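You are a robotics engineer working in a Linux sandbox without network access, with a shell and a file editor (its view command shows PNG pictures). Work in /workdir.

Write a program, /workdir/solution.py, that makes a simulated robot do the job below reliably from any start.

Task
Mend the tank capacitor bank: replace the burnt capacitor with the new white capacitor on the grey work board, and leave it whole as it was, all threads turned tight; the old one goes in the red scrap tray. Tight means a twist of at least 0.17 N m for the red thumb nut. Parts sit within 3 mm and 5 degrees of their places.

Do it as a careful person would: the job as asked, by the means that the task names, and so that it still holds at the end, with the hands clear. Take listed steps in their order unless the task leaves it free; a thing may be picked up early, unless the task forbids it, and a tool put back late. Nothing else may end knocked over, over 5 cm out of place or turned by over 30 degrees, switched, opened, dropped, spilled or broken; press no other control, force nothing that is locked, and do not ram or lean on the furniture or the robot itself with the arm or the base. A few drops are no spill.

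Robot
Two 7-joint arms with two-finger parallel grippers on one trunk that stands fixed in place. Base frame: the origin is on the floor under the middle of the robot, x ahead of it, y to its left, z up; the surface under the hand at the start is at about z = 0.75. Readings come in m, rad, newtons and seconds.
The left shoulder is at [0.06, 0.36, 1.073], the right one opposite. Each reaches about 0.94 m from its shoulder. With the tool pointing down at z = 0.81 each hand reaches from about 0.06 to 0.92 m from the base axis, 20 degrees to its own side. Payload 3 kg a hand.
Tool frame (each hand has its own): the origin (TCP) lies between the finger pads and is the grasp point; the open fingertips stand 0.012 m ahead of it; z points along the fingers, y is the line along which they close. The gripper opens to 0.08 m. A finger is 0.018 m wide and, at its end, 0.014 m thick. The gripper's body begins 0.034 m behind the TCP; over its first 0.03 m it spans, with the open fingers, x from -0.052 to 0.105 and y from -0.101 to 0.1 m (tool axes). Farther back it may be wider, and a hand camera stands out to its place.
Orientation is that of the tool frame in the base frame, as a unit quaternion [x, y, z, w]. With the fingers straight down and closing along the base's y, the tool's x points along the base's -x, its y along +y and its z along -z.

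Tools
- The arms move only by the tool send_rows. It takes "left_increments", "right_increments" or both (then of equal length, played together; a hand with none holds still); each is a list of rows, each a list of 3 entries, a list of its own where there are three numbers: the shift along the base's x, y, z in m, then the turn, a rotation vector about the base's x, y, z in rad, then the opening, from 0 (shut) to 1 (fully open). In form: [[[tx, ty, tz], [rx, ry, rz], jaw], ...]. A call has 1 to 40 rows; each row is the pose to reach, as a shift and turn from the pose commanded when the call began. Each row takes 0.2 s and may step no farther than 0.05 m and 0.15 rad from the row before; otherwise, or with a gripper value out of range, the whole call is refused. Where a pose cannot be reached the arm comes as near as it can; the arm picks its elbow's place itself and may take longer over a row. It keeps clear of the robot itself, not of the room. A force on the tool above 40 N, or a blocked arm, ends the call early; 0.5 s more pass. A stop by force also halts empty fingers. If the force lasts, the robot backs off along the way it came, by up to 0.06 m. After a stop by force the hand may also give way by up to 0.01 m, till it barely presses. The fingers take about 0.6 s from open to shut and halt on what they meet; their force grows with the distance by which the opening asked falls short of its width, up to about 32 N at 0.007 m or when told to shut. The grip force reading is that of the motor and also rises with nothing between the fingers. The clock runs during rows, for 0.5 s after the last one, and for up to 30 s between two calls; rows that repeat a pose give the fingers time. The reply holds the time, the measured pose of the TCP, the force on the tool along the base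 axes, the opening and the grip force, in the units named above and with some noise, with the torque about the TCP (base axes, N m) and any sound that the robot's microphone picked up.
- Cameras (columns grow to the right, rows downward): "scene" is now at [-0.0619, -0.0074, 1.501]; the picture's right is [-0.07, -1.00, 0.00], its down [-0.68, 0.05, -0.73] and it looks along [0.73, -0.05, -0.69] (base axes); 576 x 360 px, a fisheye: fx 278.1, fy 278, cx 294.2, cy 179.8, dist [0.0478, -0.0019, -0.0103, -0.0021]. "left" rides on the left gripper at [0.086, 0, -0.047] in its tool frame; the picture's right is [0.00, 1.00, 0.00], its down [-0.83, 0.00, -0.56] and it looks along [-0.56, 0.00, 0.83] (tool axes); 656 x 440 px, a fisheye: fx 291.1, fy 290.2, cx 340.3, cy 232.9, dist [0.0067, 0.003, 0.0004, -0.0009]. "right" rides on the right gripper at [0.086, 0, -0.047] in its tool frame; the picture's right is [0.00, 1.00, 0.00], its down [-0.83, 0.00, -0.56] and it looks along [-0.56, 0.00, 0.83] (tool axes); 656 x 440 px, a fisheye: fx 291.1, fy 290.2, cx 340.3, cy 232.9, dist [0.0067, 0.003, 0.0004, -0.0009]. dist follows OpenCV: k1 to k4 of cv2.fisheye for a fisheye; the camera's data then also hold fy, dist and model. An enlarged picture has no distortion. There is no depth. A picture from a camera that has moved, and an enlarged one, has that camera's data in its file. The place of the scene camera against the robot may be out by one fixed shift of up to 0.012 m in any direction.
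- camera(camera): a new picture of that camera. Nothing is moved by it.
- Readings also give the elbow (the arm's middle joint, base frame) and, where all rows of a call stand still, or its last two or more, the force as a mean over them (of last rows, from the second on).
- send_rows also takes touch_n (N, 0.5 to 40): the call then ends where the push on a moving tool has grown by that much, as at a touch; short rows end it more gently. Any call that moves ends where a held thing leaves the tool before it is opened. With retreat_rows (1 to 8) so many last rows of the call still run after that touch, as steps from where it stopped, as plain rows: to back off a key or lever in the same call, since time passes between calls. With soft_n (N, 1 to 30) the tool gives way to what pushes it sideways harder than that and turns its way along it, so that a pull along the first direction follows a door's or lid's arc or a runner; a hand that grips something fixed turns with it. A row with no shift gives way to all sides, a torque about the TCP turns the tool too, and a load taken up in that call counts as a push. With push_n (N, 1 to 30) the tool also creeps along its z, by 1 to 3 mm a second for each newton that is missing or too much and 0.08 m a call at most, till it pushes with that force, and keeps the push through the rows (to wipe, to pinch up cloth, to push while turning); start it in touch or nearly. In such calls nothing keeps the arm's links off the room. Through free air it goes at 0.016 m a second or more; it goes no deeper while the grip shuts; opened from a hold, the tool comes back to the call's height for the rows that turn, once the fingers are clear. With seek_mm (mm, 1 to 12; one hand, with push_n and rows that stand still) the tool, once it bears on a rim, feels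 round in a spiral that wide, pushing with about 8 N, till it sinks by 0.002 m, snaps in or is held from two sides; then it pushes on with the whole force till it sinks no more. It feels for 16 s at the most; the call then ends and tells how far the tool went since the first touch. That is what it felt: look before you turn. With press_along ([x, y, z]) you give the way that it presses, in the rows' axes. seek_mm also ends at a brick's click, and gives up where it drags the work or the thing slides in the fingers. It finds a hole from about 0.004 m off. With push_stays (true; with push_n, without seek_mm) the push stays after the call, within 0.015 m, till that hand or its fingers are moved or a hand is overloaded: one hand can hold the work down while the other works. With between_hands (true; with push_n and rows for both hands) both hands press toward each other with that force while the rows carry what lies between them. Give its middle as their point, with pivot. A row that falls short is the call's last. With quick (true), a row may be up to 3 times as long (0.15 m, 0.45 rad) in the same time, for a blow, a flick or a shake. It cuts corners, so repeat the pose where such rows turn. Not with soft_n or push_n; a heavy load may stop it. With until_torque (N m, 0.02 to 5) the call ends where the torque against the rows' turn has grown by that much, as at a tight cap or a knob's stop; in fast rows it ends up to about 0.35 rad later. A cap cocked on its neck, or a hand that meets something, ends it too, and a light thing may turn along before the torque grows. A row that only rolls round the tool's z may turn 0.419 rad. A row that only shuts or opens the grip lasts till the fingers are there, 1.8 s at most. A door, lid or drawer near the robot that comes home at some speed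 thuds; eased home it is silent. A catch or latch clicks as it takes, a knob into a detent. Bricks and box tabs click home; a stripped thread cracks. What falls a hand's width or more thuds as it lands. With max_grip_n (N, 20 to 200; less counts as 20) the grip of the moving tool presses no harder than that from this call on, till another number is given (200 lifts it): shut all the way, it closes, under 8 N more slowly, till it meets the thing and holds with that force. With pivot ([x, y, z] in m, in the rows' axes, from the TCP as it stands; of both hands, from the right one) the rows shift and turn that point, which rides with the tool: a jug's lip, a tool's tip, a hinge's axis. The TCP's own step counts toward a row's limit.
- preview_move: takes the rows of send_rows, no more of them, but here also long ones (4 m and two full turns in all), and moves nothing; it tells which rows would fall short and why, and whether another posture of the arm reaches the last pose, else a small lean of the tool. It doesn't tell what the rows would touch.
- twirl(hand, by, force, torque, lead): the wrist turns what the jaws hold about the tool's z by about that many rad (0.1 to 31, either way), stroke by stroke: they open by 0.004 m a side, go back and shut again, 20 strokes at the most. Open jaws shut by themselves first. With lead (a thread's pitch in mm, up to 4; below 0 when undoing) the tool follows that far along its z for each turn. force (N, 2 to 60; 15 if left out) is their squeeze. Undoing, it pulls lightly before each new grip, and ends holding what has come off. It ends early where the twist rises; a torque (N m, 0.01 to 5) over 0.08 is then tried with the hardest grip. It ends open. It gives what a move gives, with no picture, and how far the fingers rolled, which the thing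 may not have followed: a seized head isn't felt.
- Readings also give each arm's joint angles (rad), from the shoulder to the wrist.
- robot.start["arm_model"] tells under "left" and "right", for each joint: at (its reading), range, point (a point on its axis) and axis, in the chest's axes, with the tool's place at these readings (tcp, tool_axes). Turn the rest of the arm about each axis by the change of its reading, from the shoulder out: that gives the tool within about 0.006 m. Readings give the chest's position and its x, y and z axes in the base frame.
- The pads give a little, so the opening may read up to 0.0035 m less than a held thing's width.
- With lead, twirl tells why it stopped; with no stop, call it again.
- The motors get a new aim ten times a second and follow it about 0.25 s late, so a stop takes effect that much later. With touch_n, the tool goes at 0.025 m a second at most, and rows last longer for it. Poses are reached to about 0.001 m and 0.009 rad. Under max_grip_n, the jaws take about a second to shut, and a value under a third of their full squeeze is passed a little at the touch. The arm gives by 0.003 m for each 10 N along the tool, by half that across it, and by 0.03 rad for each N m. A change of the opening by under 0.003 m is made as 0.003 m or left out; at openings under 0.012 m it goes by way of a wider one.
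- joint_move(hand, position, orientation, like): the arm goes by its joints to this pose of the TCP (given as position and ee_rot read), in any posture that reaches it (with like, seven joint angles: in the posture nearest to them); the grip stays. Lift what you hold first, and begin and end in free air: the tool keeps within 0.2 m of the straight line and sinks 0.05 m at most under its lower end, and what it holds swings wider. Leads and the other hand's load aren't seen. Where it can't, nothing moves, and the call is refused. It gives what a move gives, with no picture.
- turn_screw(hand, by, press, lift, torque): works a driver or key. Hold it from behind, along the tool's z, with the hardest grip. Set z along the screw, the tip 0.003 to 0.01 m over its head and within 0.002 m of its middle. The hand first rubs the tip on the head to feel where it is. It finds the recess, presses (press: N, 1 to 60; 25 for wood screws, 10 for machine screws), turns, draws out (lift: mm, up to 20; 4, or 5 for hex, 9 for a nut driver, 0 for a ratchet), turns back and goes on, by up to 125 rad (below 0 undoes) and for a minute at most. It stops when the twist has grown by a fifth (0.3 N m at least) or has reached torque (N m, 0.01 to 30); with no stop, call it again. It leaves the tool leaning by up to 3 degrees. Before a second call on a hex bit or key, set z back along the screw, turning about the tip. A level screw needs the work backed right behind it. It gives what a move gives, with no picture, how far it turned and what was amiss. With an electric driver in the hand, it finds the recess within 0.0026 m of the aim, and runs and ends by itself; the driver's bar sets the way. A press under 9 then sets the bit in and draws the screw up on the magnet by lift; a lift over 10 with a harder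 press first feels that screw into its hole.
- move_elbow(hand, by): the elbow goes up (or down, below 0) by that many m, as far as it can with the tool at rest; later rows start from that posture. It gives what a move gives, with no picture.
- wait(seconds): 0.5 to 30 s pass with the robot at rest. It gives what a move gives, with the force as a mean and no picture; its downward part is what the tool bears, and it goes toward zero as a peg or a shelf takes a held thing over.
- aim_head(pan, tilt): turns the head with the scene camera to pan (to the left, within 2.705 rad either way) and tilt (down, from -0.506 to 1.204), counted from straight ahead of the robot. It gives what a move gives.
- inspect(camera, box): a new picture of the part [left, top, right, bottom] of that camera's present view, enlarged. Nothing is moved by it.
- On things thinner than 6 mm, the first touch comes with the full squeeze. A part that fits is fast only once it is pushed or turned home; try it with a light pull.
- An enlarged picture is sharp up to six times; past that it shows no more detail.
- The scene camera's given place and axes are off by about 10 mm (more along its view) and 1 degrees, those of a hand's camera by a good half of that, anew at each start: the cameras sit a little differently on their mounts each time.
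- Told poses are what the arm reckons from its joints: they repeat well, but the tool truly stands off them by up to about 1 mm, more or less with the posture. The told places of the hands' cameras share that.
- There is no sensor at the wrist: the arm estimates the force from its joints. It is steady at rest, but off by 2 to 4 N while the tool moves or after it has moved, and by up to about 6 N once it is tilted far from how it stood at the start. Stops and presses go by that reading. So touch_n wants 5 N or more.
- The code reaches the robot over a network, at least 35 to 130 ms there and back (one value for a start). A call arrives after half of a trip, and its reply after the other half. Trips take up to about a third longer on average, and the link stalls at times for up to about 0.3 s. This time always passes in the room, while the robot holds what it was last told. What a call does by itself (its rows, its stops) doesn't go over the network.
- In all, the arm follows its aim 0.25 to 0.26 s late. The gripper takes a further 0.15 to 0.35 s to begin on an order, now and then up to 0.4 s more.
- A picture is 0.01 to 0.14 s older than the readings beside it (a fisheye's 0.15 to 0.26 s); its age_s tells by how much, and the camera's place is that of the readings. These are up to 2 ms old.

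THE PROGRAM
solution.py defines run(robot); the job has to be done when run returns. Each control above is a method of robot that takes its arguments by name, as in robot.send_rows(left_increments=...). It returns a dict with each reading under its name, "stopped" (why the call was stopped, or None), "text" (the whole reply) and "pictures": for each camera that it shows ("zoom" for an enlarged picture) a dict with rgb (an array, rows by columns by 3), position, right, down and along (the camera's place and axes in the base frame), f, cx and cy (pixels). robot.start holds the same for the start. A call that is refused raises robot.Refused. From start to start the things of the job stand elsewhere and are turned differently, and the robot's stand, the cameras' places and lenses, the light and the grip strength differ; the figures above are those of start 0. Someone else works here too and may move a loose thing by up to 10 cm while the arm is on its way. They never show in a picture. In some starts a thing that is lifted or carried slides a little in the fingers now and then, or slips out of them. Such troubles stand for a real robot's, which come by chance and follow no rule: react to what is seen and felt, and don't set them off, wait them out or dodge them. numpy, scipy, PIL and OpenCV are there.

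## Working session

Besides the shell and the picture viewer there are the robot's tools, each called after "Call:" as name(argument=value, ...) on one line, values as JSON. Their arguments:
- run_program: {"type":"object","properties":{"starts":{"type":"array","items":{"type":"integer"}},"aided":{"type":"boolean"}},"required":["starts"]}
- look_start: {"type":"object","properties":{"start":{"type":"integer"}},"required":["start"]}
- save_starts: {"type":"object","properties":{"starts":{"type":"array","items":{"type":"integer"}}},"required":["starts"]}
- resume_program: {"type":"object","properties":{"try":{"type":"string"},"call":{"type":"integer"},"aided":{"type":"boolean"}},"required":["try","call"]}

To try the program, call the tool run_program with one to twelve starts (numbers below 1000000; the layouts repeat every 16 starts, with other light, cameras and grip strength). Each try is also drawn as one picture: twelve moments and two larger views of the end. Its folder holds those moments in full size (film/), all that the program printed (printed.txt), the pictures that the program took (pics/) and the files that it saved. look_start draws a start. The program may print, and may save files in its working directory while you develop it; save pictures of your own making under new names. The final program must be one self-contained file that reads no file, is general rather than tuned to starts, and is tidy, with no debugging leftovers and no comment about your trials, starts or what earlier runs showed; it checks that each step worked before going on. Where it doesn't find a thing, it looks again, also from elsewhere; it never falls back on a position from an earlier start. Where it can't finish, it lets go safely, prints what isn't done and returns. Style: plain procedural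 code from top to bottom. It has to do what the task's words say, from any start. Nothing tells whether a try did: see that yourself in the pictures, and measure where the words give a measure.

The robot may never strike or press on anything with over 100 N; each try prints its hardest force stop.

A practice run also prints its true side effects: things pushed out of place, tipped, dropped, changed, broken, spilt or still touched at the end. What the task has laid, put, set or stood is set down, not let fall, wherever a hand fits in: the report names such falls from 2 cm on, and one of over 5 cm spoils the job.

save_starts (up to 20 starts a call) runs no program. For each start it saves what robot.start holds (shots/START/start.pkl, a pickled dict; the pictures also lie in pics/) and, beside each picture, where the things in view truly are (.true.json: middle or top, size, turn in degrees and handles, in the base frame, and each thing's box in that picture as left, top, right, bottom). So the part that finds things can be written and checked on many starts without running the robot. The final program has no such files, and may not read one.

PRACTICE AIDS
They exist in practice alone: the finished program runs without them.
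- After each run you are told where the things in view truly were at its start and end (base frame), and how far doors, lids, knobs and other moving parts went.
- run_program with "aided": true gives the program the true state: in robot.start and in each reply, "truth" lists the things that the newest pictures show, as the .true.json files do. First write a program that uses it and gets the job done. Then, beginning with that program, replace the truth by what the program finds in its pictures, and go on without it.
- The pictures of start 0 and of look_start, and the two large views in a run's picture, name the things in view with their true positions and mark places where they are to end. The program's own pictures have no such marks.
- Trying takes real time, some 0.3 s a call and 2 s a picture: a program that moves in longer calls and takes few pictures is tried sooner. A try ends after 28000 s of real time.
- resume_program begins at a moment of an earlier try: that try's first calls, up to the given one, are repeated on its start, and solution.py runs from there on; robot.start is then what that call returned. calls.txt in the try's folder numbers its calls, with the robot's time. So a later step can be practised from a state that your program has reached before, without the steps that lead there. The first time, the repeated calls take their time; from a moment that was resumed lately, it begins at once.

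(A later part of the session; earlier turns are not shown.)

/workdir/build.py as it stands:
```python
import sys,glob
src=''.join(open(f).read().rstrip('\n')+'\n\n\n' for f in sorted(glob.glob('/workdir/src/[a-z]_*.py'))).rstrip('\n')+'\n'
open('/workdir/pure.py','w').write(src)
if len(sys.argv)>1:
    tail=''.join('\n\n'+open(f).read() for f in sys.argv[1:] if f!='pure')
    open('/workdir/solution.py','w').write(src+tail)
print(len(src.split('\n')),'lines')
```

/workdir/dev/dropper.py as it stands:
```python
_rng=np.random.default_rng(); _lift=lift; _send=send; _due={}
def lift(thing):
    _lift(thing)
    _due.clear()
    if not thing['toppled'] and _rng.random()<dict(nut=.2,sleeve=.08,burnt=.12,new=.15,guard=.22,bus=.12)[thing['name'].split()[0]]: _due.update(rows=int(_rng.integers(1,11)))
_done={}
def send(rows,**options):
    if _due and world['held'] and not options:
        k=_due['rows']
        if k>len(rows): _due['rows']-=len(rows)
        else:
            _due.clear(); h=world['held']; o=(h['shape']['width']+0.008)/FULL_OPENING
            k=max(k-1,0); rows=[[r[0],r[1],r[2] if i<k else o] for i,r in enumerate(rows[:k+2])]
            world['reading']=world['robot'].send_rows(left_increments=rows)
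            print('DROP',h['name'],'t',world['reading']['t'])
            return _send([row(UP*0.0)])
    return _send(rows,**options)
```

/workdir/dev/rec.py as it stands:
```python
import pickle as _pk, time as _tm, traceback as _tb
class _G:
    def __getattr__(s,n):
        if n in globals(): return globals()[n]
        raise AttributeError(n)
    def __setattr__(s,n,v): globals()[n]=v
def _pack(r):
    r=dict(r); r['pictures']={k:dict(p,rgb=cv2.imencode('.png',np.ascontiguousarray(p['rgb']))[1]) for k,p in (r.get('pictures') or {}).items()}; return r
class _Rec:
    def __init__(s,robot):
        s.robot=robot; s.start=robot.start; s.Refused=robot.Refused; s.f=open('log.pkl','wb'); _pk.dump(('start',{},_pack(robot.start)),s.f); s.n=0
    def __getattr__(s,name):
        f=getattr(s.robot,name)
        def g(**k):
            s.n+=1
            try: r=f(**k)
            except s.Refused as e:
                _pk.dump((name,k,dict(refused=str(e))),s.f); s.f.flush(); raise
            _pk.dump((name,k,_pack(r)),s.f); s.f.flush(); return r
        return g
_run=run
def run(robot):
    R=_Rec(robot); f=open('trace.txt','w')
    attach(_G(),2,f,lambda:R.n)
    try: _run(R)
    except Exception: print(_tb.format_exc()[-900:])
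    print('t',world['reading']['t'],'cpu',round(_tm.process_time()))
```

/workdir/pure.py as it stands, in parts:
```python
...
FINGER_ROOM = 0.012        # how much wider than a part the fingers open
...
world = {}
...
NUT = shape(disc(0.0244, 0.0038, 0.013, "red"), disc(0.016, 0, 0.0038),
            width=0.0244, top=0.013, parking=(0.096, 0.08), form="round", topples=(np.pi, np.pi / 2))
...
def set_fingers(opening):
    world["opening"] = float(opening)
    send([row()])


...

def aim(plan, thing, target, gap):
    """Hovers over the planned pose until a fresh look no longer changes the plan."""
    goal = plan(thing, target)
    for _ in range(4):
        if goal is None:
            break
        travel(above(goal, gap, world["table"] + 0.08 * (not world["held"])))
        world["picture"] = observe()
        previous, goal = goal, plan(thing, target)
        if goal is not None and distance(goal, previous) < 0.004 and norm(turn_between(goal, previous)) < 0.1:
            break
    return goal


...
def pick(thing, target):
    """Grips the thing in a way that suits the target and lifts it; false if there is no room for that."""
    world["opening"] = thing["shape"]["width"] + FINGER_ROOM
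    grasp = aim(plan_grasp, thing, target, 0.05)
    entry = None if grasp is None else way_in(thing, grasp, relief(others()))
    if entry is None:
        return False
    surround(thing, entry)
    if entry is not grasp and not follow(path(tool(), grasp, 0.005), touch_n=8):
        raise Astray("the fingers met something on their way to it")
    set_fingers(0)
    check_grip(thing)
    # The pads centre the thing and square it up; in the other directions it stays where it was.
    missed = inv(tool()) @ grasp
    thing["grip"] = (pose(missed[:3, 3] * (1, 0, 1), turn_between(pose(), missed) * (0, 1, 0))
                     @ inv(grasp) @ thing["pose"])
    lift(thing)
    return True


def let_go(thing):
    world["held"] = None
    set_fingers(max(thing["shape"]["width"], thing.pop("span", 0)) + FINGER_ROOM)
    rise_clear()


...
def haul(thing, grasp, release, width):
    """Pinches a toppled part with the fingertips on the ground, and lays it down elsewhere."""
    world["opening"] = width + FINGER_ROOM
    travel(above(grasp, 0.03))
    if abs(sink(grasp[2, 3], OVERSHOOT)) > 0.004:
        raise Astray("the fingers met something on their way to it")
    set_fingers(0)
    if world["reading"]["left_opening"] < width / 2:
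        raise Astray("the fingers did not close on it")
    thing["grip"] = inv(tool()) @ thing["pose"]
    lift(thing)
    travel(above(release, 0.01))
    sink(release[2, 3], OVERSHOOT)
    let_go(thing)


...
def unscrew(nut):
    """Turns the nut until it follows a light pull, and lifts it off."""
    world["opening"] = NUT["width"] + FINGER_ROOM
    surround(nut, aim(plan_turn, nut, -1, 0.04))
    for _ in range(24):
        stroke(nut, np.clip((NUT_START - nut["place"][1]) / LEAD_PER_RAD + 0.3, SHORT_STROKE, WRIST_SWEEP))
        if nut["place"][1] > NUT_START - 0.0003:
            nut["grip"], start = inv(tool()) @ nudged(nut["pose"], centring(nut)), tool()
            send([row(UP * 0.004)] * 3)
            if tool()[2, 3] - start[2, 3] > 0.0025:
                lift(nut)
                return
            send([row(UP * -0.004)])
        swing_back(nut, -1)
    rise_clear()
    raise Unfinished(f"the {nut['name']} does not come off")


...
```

```bash
cd /workdir; cat > /tmp/e.py <<'EOF'
exec(open('/workdir/dev/ed.py').read())
import re
p='/workdir/src/f_handle.py'; s=open(p).read()
s=s.replace('world["opening"] = thing["shape"]["width"] + FINGER_ROOM','open_for(thing["shape"]["width"])')
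s=s.replace('world["opening"] = width + FINGER_ROOM','open_for(width)')
s=s.replace('world["opening"] = NUT["width"] + FINGER_ROOM','open_for(NUT["width"])')
s=s.replace('def let_go(thing):','def let_go():').replace('let_go(thing)','let_go()')
s=s.replace('set_fingers(max(thing["shape"]["width"], thing.pop("span", 0)) + FINGER_ROOM)','set_fingers(world["gape"])')
s=s.replace('''def aim(plan, thing, target, gap):''','''def open_for(width):
    """Sets how far the fingers open to go round a part of this width, and later to let it go."""
    world["opening"] = world["gape"] = width + FINGER_ROOM


def aim(plan, thing, target, gap):''')
open(p,'w').write(s)
EOF
python3 /tmp/e.py; python3 build.py pure; diff -r /tmp/src_049 src; grep -n "let_go\|gape" pure.py dev/*.py | grep -v final_ | head -30; awk 'length>110' pure.py
```

```text
1660 lines
diff -r /tmp/src_049/f_handle.py src/f_handle.py
2a3,7
> def open_for(width):
>     """Sets how far the fingers open to go round a part of this width, and later to let it go."""
>     world["opening"] = world["gape"] = width + FINGER_ROOM
> 
> 
53c58
<     world["opening"] = thing["shape"]["width"] + FINGER_ROOM
---
>     open_for(thing["shape"]["width"])
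71c76
< def let_go(thing):
---
> def let_go():
73c78
<     set_fingers(max(thing["shape"]["width"], thing.pop("span", 0)) + FINGER_ROOM)
---
>     set_fingers(world["gape"])
102c107
<             let_go(thing)
---
>             let_go()
144c149
<     world["opening"] = width + FINGER_ROOM
---
>     open_for(width)
155c160
<     let_go(thing)
---
>     let_go()
204c209
<     let_go(thing)
---
>     let_go()
232c237
<     world["opening"] = NUT["width"] + FINGER_ROOM
---
>     open_for(NUT["width"])
255c260
<         world["opening"] = NUT["width"] + FINGER_ROOM
---
>         open_for(NUT["width"])
282c287
<     world["opening"] = NUT["width"] + FINGER_ROOM
---
>     open_for(NUT["width"])
pure.py:1181:    world["opening"] = world["gape"] = width + FINGER_ROOM
pure.py:1252:def let_go():
pure.py:1254:    set_fingers(world["gape"])
pure.py:1283:            let_go()
pure.py:1336:    let_go()
pure.py:1385:    let_go()
dev/v012.py:992:def let_go(thing):
dev/v012.py:1011:            let_go(thing)
dev/v012.py:1068:            let_go(thing)
dev/v013.py:992:def let_go(thing):
dev/v013.py:1011:            let_go(thing)
dev/v013.py:1068:            let_go(thing)
dev/v016.py:992:def let_go(thing):
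dev/v016.py:1023:            let_go(thing)
dev/v016.py:1080:            let_go(thing)
dev/v017.py:999:def let_go(thing):
dev/v017.py:1029:            let_go(thing)
dev/v017.py:1093:    let_go(thing)
dev/v018.py:1000:def let_go(thing):
dev/v018.py:1030:            let_go(thing)
dev/v018.py:1094:    let_go(thing)
dev/v019.py:1055:def let_go(thing):
dev/v019.py:1085:            let_go(thing)
dev/v019.py:1147:    let_go(thing)
dev/v021.py:1082:def let_go(thing):
dev/v021.py:1112:            let_go(thing)
dev/v021.py:1189:    let_go(thing)
dev/v022.py:1135:def let_go(thing):
dev/v022.py:1165:            let_go(thing)
dev/v022.py:1246:    let_go(thing)
```

```bash
cd /workdir; rm -rf /tmp/src_049; cp -r src /tmp/src_049; python3 build.py dev/tracer.py dev/dropper.py dev/rec.py
```

```text
1660 lines
```

Call:
run_program(starts=[0,1,4,11,13,14,18,19,21,22,24,28])

```text
start 0: the program ran to its end; ended at 888 s after 393 calls; force stops 0; side effects: none; picture: runs/049_start0/film.png
truly, at the start (base frame, m): white capacitor middle [0.802, 0.095, 0.796], turned -135.0 degrees; white capacitor middle [0.776, 0.069, 0.796], turned -135.0 degrees; white capacitor middle [0.697, 0.091, 0.782], turned -169.0 degrees; white capacitor middle [0.725, 0.018, 0.796], turned -135.0 degrees; copper bus bar middle [0.764, 0.057, 0.824], turned -135.0 degrees; blue spacer sleeve middle [0.823, 0.116, 0.828], turned -135.0 degrees; blue spacer sleeve middle [0.704, -0.003, 0.828], turned -135.0 degrees; yellow guard middle [0.764, 0.057, 0.846], turned -135.0 degrees; red thumb nut middle [0.823, 0.116, 0.847], turned -135.0 degrees; red thumb nut middle [0.704, -0.003, 0.847], turned -135.0 degrees; burnt capacitor middle [0.751, 0.044, 0.796], turned -135.0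 degrees; red scrap tray top [0.641, -0.112, 0.76], turned -99.0 degrees; red scrap tray middle [0.641, -0.112, 0.77], turned -99.0 degrees; tank bank leaflet middle [0.827, -0.184, 0.883], turned -135.0 degrees
truly, at the end (base frame, m): white capacitor middle [0.799, 0.094, 0.796], turned -135.0 degrees; white capacitor middle [0.774, 0.069, 0.796], turned -135.0 degrees; white capacitor middle [0.748, 0.044, 0.796], turned 70.0 degrees; white capacitor middle [0.723, 0.018, 0.796], turned -135.0 degrees; copper bus bar middle [0.761, 0.056, 0.824], turned -135.0 degrees; blue spacer sleeve middle [0.821, 0.115, 0.828], turned -178.0 degrees; blue spacer sleeve middle [0.703, -0.003, 0.827], turned -163.0 degrees; yellow guard middle [0.762, 0.056, 0.846], turned -135.0 degrees; red thumb nut middle [0.821, 0.116, 0.848], turned -160.0 degrees; red thumb nut middle [0.702, -0.003, 0.847], turned -11.0 degrees; burnt capacitor middle [0.641, -0.112, 0.786], turned 164.0 degrees; red scrap tray top [0.64, -0.112, 0.76], turned -99.0 degrees; capacitor bank base middle [0.762, 0.057, 0.806], turned -135.0 degrees; grey work board middle [0.764, 0.056, 0.758], turned -135.0 degrees; red scrap tray middle [0.64, -0.112, 0.77], turned -99.0 degrees; tank bank leaflet middle [0.827, -0.184, 0.883], turned -135.0 degrees
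truly, parts that move: bench supply voltage knob turns from 0 (shut) to 270 (open) degrees: 0 at the start, 0 to 0 on the way, 0 at the end
DROP guard t 214.2
Looking for the guard again: it slipped out of the fingers.
DROP guard t 522.4
Looking for the guard again: it slipped out of the fingers.
The bank is mended.
t 887.8 cpu 76

start 1: the program ran to its end; ended at 783 s after 489 calls; force stops 0; side effects: none; picture: runs/049_start1/film.png
truly, at the start (base frame, m): white capacitor middle [0.802, 0.095, 0.796], turned -135.0 degrees; white capacitor middle [0.776, 0.069, 0.796], turned -135.0 degrees; white capacitor middle [0.83, 0.013, 0.782], turned -85.0 degrees; white capacitor middle [0.725, 0.018, 0.796], turned -135.0 degrees; copper bus bar middle [0.764, 0.057, 0.824], turned -135.0 degrees; blue spacer sleeve middle [0.823, 0.116, 0.828], turned -135.0 degrees; blue spacer sleeve middle [0.704, -0.003, 0.828], turned -135.0 degrees; yellow guard middle [0.764, 0.057, 0.846], turned -135.0 degrees; red thumb nut middle [0.823, 0.116, 0.847], turned -135.0 degrees; red thumb nut middle [0.704, -0.003, 0.847], turned -135.0 degrees; burnt capacitor middle [0.751, 0.044, 0.796], turned -135.0 degrees; red scrap tray top [0.559, -0.099, 0.76], turned -135.0 degrees; red scrap tray middle [0.559, -0.099, 0.77], turned -135.0 degrees; tank bank leaflet middle [0.83, -0.187, 0.883], turned -136.0 degrees; capacitor bank base middle [0.764, 0.057, 0.806], turned -135.0 degrees; grey work board middle [0.764, 0.057, 0.758], turned -135.0 degrees
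truly, at the end (base frame, m): white capacitor middle [0.803, 0.096, 0.796], turned -135.0 degrees; white capacitor middle [0.778, 0.07, 0.796], turned -135.0 degrees; white capacitor middle [0.751, 0.045, 0.796], turned -155.0 degrees; white capacitor middle [0.727, 0.02, 0.796], turned -135.0 degrees; copper bus bar middle [0.766, 0.057, 0.824], turned -135.0 degrees; blue spacer sleeve middle [0.798, 0.122, 0.779], turned -166.0 degrees; blue spacer sleeve middle [0.685, 0.091, 0.765], turned -135.0 degrees; yellow guard middle [0.653, 0.169, 0.759], turned -135.0 degrees; red thumb nut middle [0.776, 0.182, 0.762], turned 53.0 degrees; red thumb nut middle [0.639, 0.046, 0.762], turned 156.0 degrees; burnt capacitor middle [0.56, -0.099, 0.786], turned -76.0 degrees; red scrap tray top [0.559, -0.099, 0.76], turned -135.0 degrees; capacitor bank base middle [0.765, 0.057, 0.806], turned -135.0 degrees; grey work board middle [0.764, 0.057, 0.758], turned -135.0 degrees; supply lead plug middle [0.98, 0.031, 0.753], turned -135.0 degrees; tank bank leaflet middle [0.83, -0.187, 0.883], turned -136.0 degrees
truly, parts that move: bench supply voltage knob turns from 0 (shut) to 270 (open) degrees: 0 at the start, 0 to 0 on the way, 0 at the end
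DROP guard t 204.7
Looking for the guard again: it slipped out of the fingers.
Looking for the bus bar again: it slipped out of the fingers.
Looking for the bus bar again: it slipped out of the fingers.
DROP new capacitor t 439.8
Looking for the new capacitor again: it slipped out of the fingers.
DROP sleeve 2 t 523.1
Looking for the sleeve 2 again: it slipped out of the fingers.
Looking for the sleeve 2 again: there was no room for the fingers round it.
Looking for the sleeve 2 again: there was no room for the fingers round it.
Looking for the sleeve 2 again: there was no room for the fingers round it.
Looking for the sleeve 2 again: there was no room for the fingers round it.
Looking for the sleeve 2 again: there was no room for the fingers round it.
Looking for the sleeve 2 again: there was no room for the fingers round it.
Looking for the sleeve 2 again: there was no room for the fingers round it.
Looking for the sleeve 2 again: there was no room for the fingers round it.
Looking for the sleeve 2 again: there was no room for the fingers round it.
Stopped: the sleeve 2 does not go where it belongs. Not done: putting the bank together, tightening the nuts.
t 783.3 cpu 208

start 4: the program ran to its end; ended at 845 s after 360 calls; force stops 0; side effects: none; picture: runs/049_start4/film.png
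truly, at the start (base frame, m): white capacitor middle [0.802, 0.095, 0.796], turned -135.0 degrees; white capacitor middle [0.776, 0.069, 0.796], turned -135.0 degrees; white capacitor middle [0.75, 0.164, 0.782], turned -9.0 degrees; white capacitor middle [0.725, 0.019, 0.796], turned -135.0 degrees; copper bus bar middle [0.764, 0.057, 0.824], turned -135.0 degrees; blue spacer sleeve middle [0.823, 0.116, 0.828], turned -135.0 degrees; blue spacer sleeve middle [0.704, -0.003, 0.828], turned -135.0 degrees; yellow guard middle [0.764, 0.057, 0.846], turned -135.0 degrees; red thumb nut middle [0.823, 0.116, 0.847], turned -135.0 degrees; red thumb nut middle [0.704, -0.003, 0.847], turned -135.0 degrees; burnt capacitor middle [0.751, 0.044, 0.796], turned -135.0 degrees; red scrap tray top [0.61, -0.146, 0.76], turned 115.0 degrees; red scrap tray middle [0.61, -0.146, 0.77], turned 115.0 degrees; tank bank leaflet middle [0.827, -0.183, 0.883], turned -135.0 degrees; capacitor bank base middle [0.764, 0.057, 0.806], turned -135.0 degrees; gate transformer board middle [0.838, -0.444, 0.764], turned 40.0 degrees
truly, at the end (base frame, m): white capacitor middle [0.801, 0.097, 0.796], turned -134.0 degrees; white capacitor middle [0.776, 0.071, 0.796], turned -134.0 degrees; white capacitor middle [0.75, 0.045, 0.796], turned -68.0 degrees; white capacitor middle [0.726, 0.02, 0.796], turned -134.0 degrees; copper bus bar middle [0.764, 0.058, 0.824], turned -134.0 degrees; blue spacer sleeve middle [0.821, 0.117, 0.828], turned -177.0 degrees; blue spacer sleeve middle [0.704, -0.002, 0.828], turned -156.0 degrees; yellow guard middle [0.764, 0.058, 0.846], turned -135.0 degrees; red thumb nut middle [0.822, 0.118, 0.847], turned 27.0 degrees; red thumb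 nut middle [0.704, -0.002, 0.847], turned 148.0 degrees; burnt capacitor middle [0.612, -0.146, 0.786], turned -75.0 degrees; red scrap tray top [0.611, -0.146, 0.76], turned 115.0 degrees; capacitor bank base middle [0.763, 0.058, 0.806], turned -134.0 degrees; grey work board middle [0.764, 0.057, 0.758], turned -135.0 degrees; tank bank leaflet middle [0.827, -0.183, 0.883], turned -135.0 degrees; red scrap tray middle [0.611, -0.146, 0.77], turned 115.0 degrees
truly, parts that move: bench supply voltage knob turns from 0 (shut) to 270 (open) degrees: 0 at the start, 0 to 0 on the way, 0 at the end
DROP nut 1 t 100.0
Looking for the nut 1 again: it slipped out of the fingers.
DROP nut 1 t 133.2
Looking for the nut 1 again: it slipped out of the fingers.
The bank is mended.
t 845.0 cpu 22

start 11: the program ran to its end; ended at 246 s after 102 calls; force stops 0; side effects: bank guard on the floor; picture: runs/049_start11/film.png
truly, at the start (base frame, m): white capacitor middle [0.802, 0.095, 0.796], turned -135.0 degrees; white capacitor middle [0.776, 0.069, 0.796], turned -135.0 degrees; white capacitor middle [0.709, 0.117, 0.782], turned -99.0 degrees; white capacitor middle [0.725, 0.019, 0.796], turned -135.0 degrees; copper bus bar middle [0.764, 0.057, 0.824], turned -135.0 degrees; blue spacer sleeve middle [0.704, -0.003, 0.828], turned -135.0 degrees; yellow guard middle [0.764, 0.057, 0.846], turned -135.0 degrees; red thumb nut middle [0.823, 0.116, 0.847], turned -135.0 degrees; red thumb nut middle [0.704, -0.003, 0.847], turned -135.0 degrees; burnt capacitor middle [0.751, 0.044, 0.796], turned -135.0 degrees; red scrap tray top [0.559, -0.099, 0.76], turned -135.0 degrees; red scrap tray middle [0.559, -0.099, 0.77], turned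 -135.0 degrees; tank bank leaflet middle [0.817, -0.196, 0.883], turned -137.0 degrees; capacitor bank base middle [0.764, 0.057, 0.806], turned -135.0 degrees; gate transformer board middle [0.838, -0.444, 0.764], turned 40.0 degrees; grey work board middle [0.764, 0.057, 0.758], turned -135.0 degrees
truly, at the end (base frame, m): white capacitor middle [0.802, 0.094, 0.796], turned -135.0 degrees; white capacitor middle [0.776, 0.069, 0.796], turned -135.0 degrees; white capacitor middle [0.709, 0.117, 0.782], turned -99.0 degrees; white capacitor middle [0.725, 0.018, 0.796], turned -135.0 degrees; copper bus bar middle [0.763, 0.056, 0.824], turned -135.0 degrees; blue spacer sleeve middle [0.823, 0.115, 0.828], turned -135.0 degrees; blue spacer sleeve middle [0.704, -0.003, 0.828], turned -135.0 degrees; yellow guard middle [0.42, 0.162, 0.011], turned 175.0 degrees; red thumb nut middle [0.774, 0.18, 0.762], turned 0.0 degrees; red thumb nut middle [0.638, 0.045, 0.762], turned 156.0 degrees; burnt capacitor middle [0.75, 0.044, 0.796], turned -135.0 degrees; red scrap tray top [0.559, -0.099, 0.76], turned -135.0 degrees; capacitor bank base middle [0.764, 0.056, 0.806], turned -135.0 degrees; grey work board middle [0.764, 0.056, 0.758], turned -135.0 degrees; supply lead plug middle [0.98, 0.032, 0.753], turned -135.0 degrees; tank bank leaflet middle [0.817, -0.196, 0.883], turned -137.0 degrees
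truly, parts that move: bench supply current limit knob turns from 0 (shut) to 270 (open) degrees: 135 at the start, 135 to 135 on the way, 135 at the end
DROP guard t 208.8
Looking for the guard again: it slipped out of the fingers.
Stopped: the guard cannot be found. Not done: taking the bank apart, putting the burnt capacitor in the tray, fitting the new capacitor, putting the bank together, tightening the nuts.
t 245.7 cpu 7

start 13: the program ran to its end; ended at 1087 s after 495 calls; force stops 0; side effects: none; picture: runs/049_start13/film.png
truly, at the start (base frame, m): white capacitor middle [0.802, 0.095, 0.796], turned -135.0 degrees; white capacitor middle [0.776, 0.069, 0.796], turned -135.0 degrees; white capacitor middle [0.615, 0.004, 0.782], turned -35.0 degrees; white capacitor middle [0.725, 0.018, 0.796], turned -135.0 degrees; copper bus bar middle [0.764, 0.057, 0.824], turned -135.0 degrees; blue spacer sleeve middle [0.823, 0.116, 0.828], turned -135.0 degrees; blue spacer sleeve middle [0.704, -0.003, 0.828], turned -135.0 degrees; yellow guard middle [0.764, 0.057, 0.846], turned -135.0 degrees; red thumb nut middle [0.823, 0.116, 0.847], turned -135.0 degrees; red thumb nut middle [0.704, -0.003, 0.847], turned -135.0 degrees; burnt capacitor middle [0.751, 0.044, 0.796], turned -135.0 degrees; red scrap tray top [0.559, -0.099, 0.76], turned -135.0 degrees; red scrap tray middle [0.559, -0.099, 0.77], turned -135.0 degrees; tank bank leaflet middle [0.827, -0.184, 0.883], turned -135.0 degrees; capacitor bank base middle [0.764, 0.057, 0.806], turned -135.0 degrees; grey work board middle [0.764, 0.057, 0.758], turned -135.0 degrees
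truly, at the end (base frame, m): white capacitor middle [0.799, 0.098, 0.796], turned -134.0 degrees; white capacitor middle [0.774, 0.072, 0.796], turned -134.0 degrees; white capacitor middle [0.749, 0.046, 0.796], turned -94.0 degrees; white capacitor middle [0.725, 0.02, 0.796], turned -133.0 degrees; copper bus bar middle [0.762, 0.059, 0.824], turned -133.0 degrees; blue spacer sleeve middle [0.82, 0.12, 0.828], turned -153.0 degrees; blue spacer sleeve middle [0.704, -0.003, 0.827], turned 165.0 degrees; yellow guard middle [0.762, 0.058, 0.846], turned -134.0 degrees; red thumb nut middle [0.82, 0.12, 0.847], turned -25.0 degrees; red thumb nut middle [0.704, -0.002, 0.847], turned -142.0 degrees; burnt capacitor middle [0.56, -0.099, 0.786], turned -75.0 degrees; red scrap tray top [0.559, -0.099, 0.76], turned -135.0 degrees; capacitor bank base middle [0.762, 0.059, 0.806], turned -134.0 degrees; grey work board middle [0.764, 0.056, 0.758], turned -135.0 degrees; tank bank leaflet middle [0.827, -0.184, 0.883], turned -135.0 degrees; red scrap tray middle [0.559, -0.099, 0.77], turned -135.0 degrees
truly, parts that move: bench supply voltage knob turns from 0 (shut) to 270 (open) degrees: 0 at the start, 0 to 0 on the way, 0 at the end; bench supply current limit knob turns from 0 (shut) to 270 (open) degrees: 135 at the start, 135 to 135 on the way, 135 at the end
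DROP nut 1 t 97.3
Looking for the nut 1 again: it slipped out of the fingers.
DROP nut 2 t 254.7
Looking for the nut 2 again: it slipped out of the fingers.
Looking for the guard again: it slipped out of the fingers.
DROP guard t 545.3
Looking for the guard again: it slipped out of the fingers.
DROP guard t 596.3
Looking for the guard again: it slipped out of the fingers.
DROP guard t 649.7
Looking for the guard again: it slipped out of the fingers.
DROP nut 2 t 724.3
Looking for the nut 2 again: it slipped out of the fingers.
DROP nut 1 t 771.0
Looking for the nut 1 again: it slipped out of the fingers.
The bank is mended.
t 1086.8 cpu 141

start 14: the program ran to its end; ended at 748 s after 333 calls; force stops 0; side effects: none; picture: runs/049_start14/film.png
truly, at the start (base frame, m): white capacitor middle [0.802, 0.095, 0.796], turned -135.0 degrees; white capacitor middle [0.776, 0.069, 0.796], turned -135.0 degrees; white capacitor middle [0.744, -0.086, 0.782], turned -149.0 degrees; white capacitor middle [0.725, 0.019, 0.796], turned -135.0 degrees; copper bus bar middle [0.764, 0.057, 0.824], turned -135.0 degrees; blue spacer sleeve middle [0.823, 0.116, 0.828], turned -135.0 degrees; blue spacer sleeve middle [0.704, -0.003, 0.828], turned -135.0 degrees; yellow guard middle [0.764, 0.057, 0.846], turned -135.0 degrees; red thumb nut middle [0.823, 0.116, 0.847], turned -135.0 degrees; red thumb nut middle [0.704, -0.003, 0.847], turned -135.0 degrees; burnt capacitor middle [0.751, 0.044, 0.796], turned -135.0 degrees; red scrap tray top [0.622, -0.136, 0.76], turned -46.0 degrees; tank bank leaflet middle [0.827, -0.183, 0.883], turned -135.0 degrees; red scrap tray middle [0.622, -0.136, 0.77], turned -46.0 degrees; gate transformer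 board middle [0.838, -0.444, 0.764], turned 40.0 degrees; capacitor bank base middle [0.764, 0.057, 0.806], turned -135.0 degrees
truly, at the end (base frame, m): white capacitor middle [0.798, 0.097, 0.796], turned -134.0 degrees; white capacitor middle [0.773, 0.071, 0.796], turned -134.0 degrees; white capacitor middle [0.749, 0.045, 0.796], turned -72.0 degrees; white capacitor middle [0.724, 0.019, 0.796], turned -134.0 degrees; copper bus bar middle [0.761, 0.058, 0.824], turned -134.0 degrees; blue spacer sleeve middle [0.819, 0.119, 0.828], turned 179.0 degrees; blue spacer sleeve middle [0.703, -0.003, 0.827], turned -176.0 degrees; yellow guard middle [0.761, 0.057, 0.846], turned -134.0 degrees; red thumb nut middle [0.819, 0.119, 0.847], turned 100.0 degrees; red thumb nut middle [0.703, -0.002, 0.847], turned -85.0 degrees; burnt capacitor middle [0.624, -0.138, 0.786], turned 165.0 degrees; red scrap tray top [0.622, -0.136, 0.76], turned -46.0 degrees; capacitor bank base middle [0.761, 0.058, 0.806], turned -134.0 degrees; grey work board middle [0.764, 0.056, 0.758], turned -135.0 degrees; tank bank leaflet middle [0.827, -0.183, 0.883], turned -135.0 degrees; red scrap tray middle [0.622, -0.136, 0.77], turned -46.0 degrees
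The bank is mended.
t 747.9 cpu 14

start 18: the program ran to its end; ended at 949 s after 418 calls; force stops 0; side effects: none; picture: runs/049_start18/film.png
truly, at the start (base frame, m): white capacitor middle [0.802, 0.095, 0.796], turned -135.0 degrees; white capacitor middle [0.776, 0.069, 0.796], turned -135.0 degrees; white capacitor middle [0.667, -0.073, 0.782], turned 123.0 degrees; white capacitor middle [0.725, 0.019, 0.796], turned -135.0 degrees; copper bus bar middle [0.764, 0.057, 0.824], turned -135.0 degrees; blue spacer sleeve middle [0.823, 0.116, 0.828], turned -135.0 degrees; blue spacer sleeve middle [0.704, -0.003, 0.828], turned -135.0 degrees; yellow guard middle [0.764, 0.057, 0.846], turned -135.0 degrees; red thumb nut middle [0.823, 0.116, 0.847], turned -135.0 degrees; red thumb nut middle [0.704, -0.003, 0.847], turned -135.0 degrees; burnt capacitor middle [0.751, 0.044, 0.796], turned -135.0 degrees; red scrap tray top [0.559, -0.099, 0.76], turned -135.0 degrees; red scrap tray middle [0.559, -0.099, 0.77], turned -135.0 degrees; tank bank leaflet middle [0.827, -0.183, 0.883], turned -135.0 degrees; capacitor bank base middle [0.764, 0.057, 0.806], turned -135.0 degrees; grey work board middle [0.764, 0.057, 0.758], turned -135.0 degrees
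truly, at the end (base frame, m): white capacitor middle [0.802, 0.099, 0.796], turned -134.0 degrees; white capacitor middle [0.777, 0.074, 0.796], turned -134.0 degrees; white capacitor middle [0.753, 0.048, 0.796], turned 79.0 degrees; white capacitor middle [0.728, 0.022, 0.796], turned -134.0 degrees; copper bus bar middle [0.764, 0.06, 0.824], turned -134.0 degrees; blue spacer sleeve middle [0.823, 0.121, 0.828], turned -179.0 degrees; blue spacer sleeve middle [0.707, 0.001, 0.828], turned -179.0 degrees; yellow guard middle [0.765, 0.06, 0.846], turned -134.0 degrees; red thumb nut middle [0.823, 0.121, 0.847], turned 100.0 degrees; red thumb nut middle [0.706, 0.0, 0.847], turned 58.0 degrees; burnt capacitor middle [0.561, -0.1, 0.786], turned -76.0 degrees; red scrap tray top [0.559, -0.099, 0.76], turned -135.0 degrees; capacitor bank base middle [0.765, 0.061, 0.806], turned -134.0 degrees; grey work board middle [0.764, 0.057, 0.758], turned -135.0 degrees; tank bank leaflet middle [0.827, -0.183, 0.883], turned -135.0 degrees; red scrap tray middle [0.559, -0.099, 0.77], turned -135.0 degrees
truly, parts that move: bench supply current limit knob turns from 0 (shut) to 270 (open) degrees: 135 at the start, 135 to 135 on the way, 135 at the end
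DROP bus bar t 263.7
Looking for the bus bar again: it slipped out of the fingers.
DROP guard t 445.7
Looking for the guard again: it slipped out of the fingers.
DROP guard t 497.8
Looking for the guard again: it slipped out of the fingers.
The bank is mended.
t 948.6 cpu 99

start 19: the program ran to its end; ended at 855 s after 388 calls; force stops 0; side effects: none; picture: runs/049_start19/film.png
truly, at the start (base frame, m): white capacitor middle [0.802, 0.095, 0.796], turned -135.0 degrees; white capacitor middle [0.776, 0.069, 0.796], turned -135.0 degrees; white capacitor middle [0.645, -0.123, 0.782], turned 136.0 degrees; white capacitor middle [0.725, 0.018, 0.796], turned -135.0 degrees; copper bus bar middle [0.764, 0.057, 0.824], turned -135.0 degrees; blue spacer sleeve middle [0.704, -0.003, 0.828], turned -135.0 degrees; yellow guard middle [0.764, 0.057, 0.846], turned -135.0 degrees; red thumb nut middle [0.823, 0.116, 0.847], turned -135.0 degrees; red thumb nut middle [0.704, -0.003, 0.847], turned -135.0 degrees; burnt capacitor middle [0.751, 0.044, 0.796], turned -135.0 degrees; red scrap tray top [0.559, -0.099, 0.76], turned -135.0 degrees; red scrap tray middle [0.559, -0.099, 0.77], turned -135.0 degrees; capacitor bank base middle [0.764, 0.057, 0.806], turned -135.0 degrees; grey work board middle [0.764, 0.057, 0.758], turned -135.0 degrees; tank bank leaflet middle [0.827, -0.184, 0.883], turned -135.0 degrees
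truly, at the end (base frame, m): white capacitor middle [0.803, 0.096, 0.796], turned -135.0 degrees; white capacitor middle [0.778, 0.071, 0.796], turned -135.0 degrees; white capacitor middle [0.753, 0.045, 0.796], turned -164.0 degrees; white capacitor middle [0.727, 0.02, 0.796], turned -135.0 degrees; copper bus bar middle [0.765, 0.058, 0.824], turned -135.0 degrees; blue spacer sleeve middle [0.824, 0.117, 0.828], turned -168.0 degrees; blue spacer sleeve middle [0.706, -0.001, 0.828], turned 179.0 degrees; yellow guard middle [0.765, 0.058, 0.846], turned -135.0 degrees; red thumb nut middle [0.824, 0.117, 0.847], turned 99.0 degrees; red thumb nut middle [0.706, -0.001, 0.847], turned -172.0 degrees; burnt capacitor middle [0.56, -0.102, 0.786], turned -76.0 degrees; red scrap tray top [0.559, -0.099, 0.76], turned -135.0 degrees; capacitor bank base middle [0.765, 0.058, 0.806], turned -135.0 degrees; grey work board middle [0.764, 0.056, 0.758], turned -135.0 degrees; tank bank leaflet middle [0.827, -0.184, 0.883], turned -135.0 degrees; red scrap tray middle [0.559, -0.099, 0.77], turned -135.0 degrees
truly, parts that move: bench supply voltage knob turns from 0 (shut) to 270 (open) degrees: 0 at the start, 0 to 0 on the way, 0 at the end
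DROP nut 1 t 100.0
Looking for the nut 1 again: it slipped out of the fingers.
DROP nut 1 t 524.2
Looking for the nut 1 again: it slipped out of the fingers.
The bank is mended.
t 854.6 cpu 22

start 21: the program ran to its end; ended at 512 s after 271 calls; force stops 0; side effects: bank nut2 on the floor; picture: runs/049_start21/film.png
truly, at the start (base frame, m): white capacitor middle [0.802, 0.095, 0.796], turned -135.0 degrees; white capacitor middle [0.776, 0.069, 0.796], turned -135.0 degrees; white capacitor middle [0.642, -0.158, 0.782], turned -144.0 degrees; white capacitor middle [0.725, 0.018, 0.796], turned -135.0 degrees; copper bus bar middle [0.764, 0.057, 0.824], turned -135.0 degrees; blue spacer sleeve middle [0.704, -0.003, 0.828], turned -135.0 degrees; yellow guard middle [0.764, 0.057, 0.846], turned -135.0 degrees; red thumb nut middle [0.823, 0.116, 0.847], turned -135.0 degrees; red thumb nut middle [0.704, -0.003, 0.847], turned -135.0 degrees; burnt capacitor middle [0.751, 0.044, 0.796], turned -135.0 degrees; red scrap tray top [0.595, -0.047, 0.76], turned -110.0 degrees; tank bank leaflet middle [0.82, -0.196, 0.883], turned -136.0 degrees; red scrap tray middle [0.595, -0.047, 0.77], turned -110.0 degrees; gate transformer board middle [0.838, -0.444, 0.764], turned 40.0 degrees
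truly, at the end (base frame, m): white capacitor middle [0.803, 0.095, 0.796], turned -135.0 degrees; white capacitor middle [0.778, 0.069, 0.796], turned -135.0 degrees; white capacitor middle [0.752, 0.044, 0.796], turned 156.0 degrees; white capacitor middle [0.726, 0.019, 0.796], turned -135.0 degrees; copper bus bar middle [0.766, 0.057, 0.824], turned -135.0 degrees; blue spacer sleeve middle [0.706, -0.003, 0.828], turned 180.0 degrees; yellow guard middle [0.765, 0.056, 0.846], turned -135.0 degrees; red thumb nut middle [0.824, 0.116, 0.853], turned 99.0 degrees; red thumb nut middle [0.141, 0.362, 0.013], turned 157.0 degrees; burnt capacitor middle [0.596, -0.048, 0.786], turned -76.0 degrees; red scrap tray top [0.595, -0.047, 0.76], turned -110.0 degrees; capacitor bank base middle [0.765, 0.057, 0.806], turned -135.0 degrees; grey work board middle [0.764, 0.057, 0.758], turned -135.0 degrees; supply lead plug middle [0.98, 0.031, 0.753], turned -135.0 degrees; tank bank leaflet middle [0.82, -0.196, 0.883], turned -136.0 degrees; red scrap tray middle [0.595, -0.047, 0.77], turned -110.0 degrees
DROP nut 1 t 474.0
Looking for the nut 1 again: it slipped out of the fingers.
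Stopped: the nut 1 cannot be found. Not done: putting the bank together, tightening the nuts.
t 511.8 cpu 20

start 22: the program ran to its end; ended at 1045 s after 491 calls; force stops 0; side effects: none; picture: runs/049_start22/film.png
truly, at the start (base frame, m): white capacitor middle [0.802, 0.095, 0.796], turned -135.0 degrees; white capacitor middle [0.776, 0.069, 0.796], turned -135.0 degrees; white capacitor middle [0.6, -0.025, 0.782], turned -9.0 degrees; white capacitor middle [0.725, 0.019, 0.796], turned -135.0 degrees; copper bus bar middle [0.764, 0.057, 0.824], turned -135.0 degrees; blue spacer sleeve middle [0.704, -0.003, 0.828], turned -135.0 degrees; yellow guard middle [0.764, 0.057, 0.846], turned -135.0 degrees; red thumb nut middle [0.823, 0.116, 0.847], turned -135.0 degrees; red thumb nut middle [0.704, -0.003, 0.847], turned -135.0 degrees; burnt capacitor middle [0.751, 0.044, 0.796], turned -135.0 degrees; red scrap tray top [0.559, -0.099, 0.76], turned -135.0 degrees; red scrap tray middle [0.559, -0.099, 0.77], turned -135.0 degrees; tank bank leaflet middle [0.841, -0.166, 0.883], turned -135.0 degrees; transformer wire middle [0.856, -0.395, 0.753]; transformer wire middle [0.859, -0.394, 0.753]; gate transformer board middle [0.838, -0.444, 0.764], turned 40.0 degrees
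truly, at the end (base frame, m): white capacitor middle [0.804, 0.096, 0.796], turned -135.0 degrees; white capacitor middle [0.778, 0.071, 0.796], turned -135.0 degrees; white capacitor middle [0.752, 0.045, 0.796], turned 146.0 degrees; white capacitor middle [0.727, 0.02, 0.796], turned -135.0 degrees; copper bus bar middle [0.766, 0.058, 0.824], turned -135.0 degrees; blue spacer sleeve middle [0.825, 0.117, 0.828], turned -178.0 degrees; blue spacer sleeve middle [0.705, -0.001, 0.828], turned 168.0 degrees; yellow guard middle [0.764, 0.057, 0.846], turned -136.0 degrees; red thumb nut middle [0.824, 0.117, 0.847], turned 104.0 degrees; red thumb nut middle [0.705, -0.001, 0.847], turned 115.0 degrees; burnt capacitor middle [0.561, -0.1, 0.786], turned -76.0 degrees; red scrap tray top [0.559, -0.099, 0.76], turned -135.0 degrees; capacitor bank base middle [0.765, 0.058, 0.806], turned -135.0 degrees; grey work board middle [0.764, 0.057, 0.758], turned -135.0 degrees; tank bank leaflet middle [0.841, -0.166, 0.883], turned -135.0 degrees; red scrap tray middle [0.559, -0.099, 0.77], turned -135.0 degrees
truly, parts that move: bench supply current limit knob turns from 0 (shut) to 270 (open) degrees: 135 at the start, 135 to 135 on the way, 135 at the end
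DROP sleeve 1 t 237.0
Looking for the sleeve 1 again: it slipped out of the fingers.
DROP sleeve 2 t 286.8
Looking for the sleeve 2 again: it slipped out of the fingers.
DROP new capacitor t 374.3
Looking for the new capacitor again: it slipped out of the fingers.
DROP new capacitor t 460.8
Looking for the new capacitor again: it slipped out of the fingers.
DROP guard t 607.4
Looking for the guard again: it slipped out of the fingers.
The bank is mended.
t 1044.9 cpu 93

start 24: the program ran to its end; ended at 751 s after 369 calls; force stops 0; side effects: none; picture: runs/049_start24/film.png
truly, at the start (base frame, m): white capacitor middle [0.802, 0.095, 0.796], turned -135.0 degrees; white capacitor middle [0.776, 0.069, 0.796], turned -135.0 degrees; white capacitor middle [0.654, -0.026, 0.782], turned 121.0 degrees; white capacitor middle [0.725, 0.019, 0.796], turned -135.0 degrees; copper bus bar middle [0.764, 0.057, 0.824], turned -135.0 degrees; blue spacer sleeve middle [0.823, 0.116, 0.828], turned -135.0 degrees; blue spacer sleeve middle [0.704, -0.003, 0.828], turned -135.0 degrees; yellow guard middle [0.764, 0.057, 0.846], turned -135.0 degrees; red thumb nut middle [0.823, 0.116, 0.847], turned -135.0 degrees; red thumb nut middle [0.704, -0.003, 0.847], turned -135.0 degrees; burnt capacitor middle [0.751, 0.044, 0.796], turned -135.0 degrees; red scrap tray top [0.559, -0.099, 0.76], turned -135.0 degrees; red scrap tray middle [0.559, -0.099, 0.77], turned -135.0 degrees; tank bank leaflet middle [0.827, -0.183, 0.883], turned -135.0 degrees; capacitor bank base middle [0.764, 0.057, 0.806], turned -135.0 degrees; grey work board middle [0.764, 0.057, 0.758], turned -135.0 degrees
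truly, at the end (base frame, m): white capacitor middle [0.802, 0.095, 0.796], turned -135.0 degrees; white capacitor middle [0.776, 0.07, 0.796], turned -135.0 degrees; white capacitor middle [0.542, 0.007, 0.763], turned -160.0 degrees; white capacitor middle [0.725, 0.019, 0.796], turned -135.0 degrees; copper bus bar middle [0.679, 0.143, 0.758], turned -135.0 degrees; blue spacer sleeve middle [0.73, 0.136, 0.765], turned -135.0 degrees; blue spacer sleeve middle [0.685, 0.091, 0.765], turned -135.0 degrees; yellow guard middle [0.652, 0.168, 0.759], turned -135.0 degrees; red thumb nut middle [0.774, 0.182, 0.762], turned 99.0 degrees; red thumb nut middle [0.627, 0.035, 0.762], turned 111.0 degrees; burnt capacitor middle [0.559, -0.099, 0.786], turned -75.0 degrees; red scrap tray top [0.559, -0.099, 0.76], turned -135.0 degrees; red scrap tray middle [0.559, -0.099, 0.77], turned -135.0 degrees; capacitor bank base middle [0.764, 0.057, 0.806], turned -135.0 degrees; grey work board middle [0.764, 0.057, 0.758], turned -135.0 degrees; tank bank leaflet middle [0.827, -0.183, 0.883], turned -135.0 degrees
truly, parts that move: bench supply voltage knob turns from 0 (shut) to 270 (open) degrees: 0 at the start, 0 to 0 on the way, 0 at the end
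DROP bus bar t 261.5
Looking for the bus bar again: it slipped out of the fingers.
DROP new capacitor t 355.9
Looking for the new capacitor again: it slipped out of the fingers.
Looking for the new capacitor again: the fingers did not close on it.
Looking for the new capacitor again: the fingers did not close on it.
Looking for the new capacitor again: the fingers did not close on it.
Looking for the new capacitor again: the fingers did not close on it.
Looking for the new capacitor again: the fingers did not close on it.
Looking for the new capacitor again: the fingers did not close on it.
Looking for the new capacitor again: the fingers did not close on it.
Stopped: the new capacitor does not go where it belongs. Not done: fitting the new capacitor, putting the bank together, tightening the nuts.
t 751.4 cpu 184

start 28: the program ran to its end; ended at 1042 s after 546 calls; force stops 0; side effects: none; picture: runs/049_start28/film.png
truly, at the start (base frame, m): white capacitor middle [0.802, 0.095, 0.796], turned -135.0 degrees; white capacitor middle [0.776, 0.069, 0.796], turned -135.0 degrees; white capacitor middle [0.664, 0.057, 0.782], turned 66.0 degrees; white capacitor middle [0.725, 0.019, 0.796], turned -135.0 degrees; copper bus bar middle [0.764, 0.057, 0.824], turned -135.0 degrees; blue spacer sleeve middle [0.823, 0.116, 0.828], turned -135.0 degrees; blue spacer sleeve middle [0.704, -0.003, 0.828], turned -135.0 degrees; yellow guard middle [0.764, 0.057, 0.846], turned -135.0 degrees; red thumb nut middle [0.823, 0.116, 0.847], turned -135.0 degrees; red thumb nut middle [0.704, -0.003, 0.847], turned -135.0 degrees; burnt capacitor middle [0.751, 0.044, 0.796], turned -135.0 degrees; red scrap tray top [0.595, -0.057, 0.76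], turned -18.0 degrees; tank bank leaflet middle [0.827, -0.183, 0.883], turned -135.0 degrees; red scrap tray middle [0.595, -0.057, 0.77], turned -18.0 degrees; gate transformer board middle [0.838, -0.444, 0.764], turned 40.0 degrees; capacitor bank base middle [0.764, 0.057, 0.806], turned -135.0 degrees
truly, at the end (base frame, m): white capacitor middle [0.801, 0.097, 0.796], turned -135.0 degrees; white capacitor middle [0.775, 0.071, 0.796], turned -135.0 degrees; white capacitor middle [0.75, 0.046, 0.796], turned 7.0 degrees; white capacitor middle [0.725, 0.021, 0.796], turned -135.0 degrees; copper bus bar middle [0.763, 0.059, 0.824], turned -134.0 degrees; blue spacer sleeve middle [0.821, 0.117, 0.828], turned 146.0 degrees; blue spacer sleeve middle [0.703, -0.001, 0.828], turned -180.0 degrees; yellow guard middle [0.763, 0.058, 0.846], turned -135.0 degrees; red thumb nut middle [0.822, 0.118, 0.847], turned 56.0 degrees; red thumb nut middle [0.703, -0.001, 0.847], turned 69.0 degrees; burnt capacitor middle [0.595, -0.056, 0.786], turned -76.0 degrees; red scrap tray top [0.595, -0.057, 0.76], turned -18.0 degrees; capacitor bank base middle [0.762, 0.058, 0.806], turned -135.0 degrees; grey work board middle [0.764, 0.057, 0.758], turned -135.0 degrees; red scrap tray middle [0.595, -0.057, 0.77], turned -18.0 degrees; tank bank leaflet middle [0.827, -0.183, 0.883], turned -135.0 degrees
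DROP nut 1 t 102.3
Looking for the nut 1 again: it slipped out of the fingers.
Looking for the nut 1 again: there was no room for the fingers round it.
Looking for the nut 1 again: it slipped out of the fingers.
Looking for the nut 1 again: it slipped out of the fingers.
DROP sleeve 2 t 643.0
Looking for the sleeve 2 again: it slipped out of the fingers.
The bank is mended.
t 1042.0 cpu 50
```

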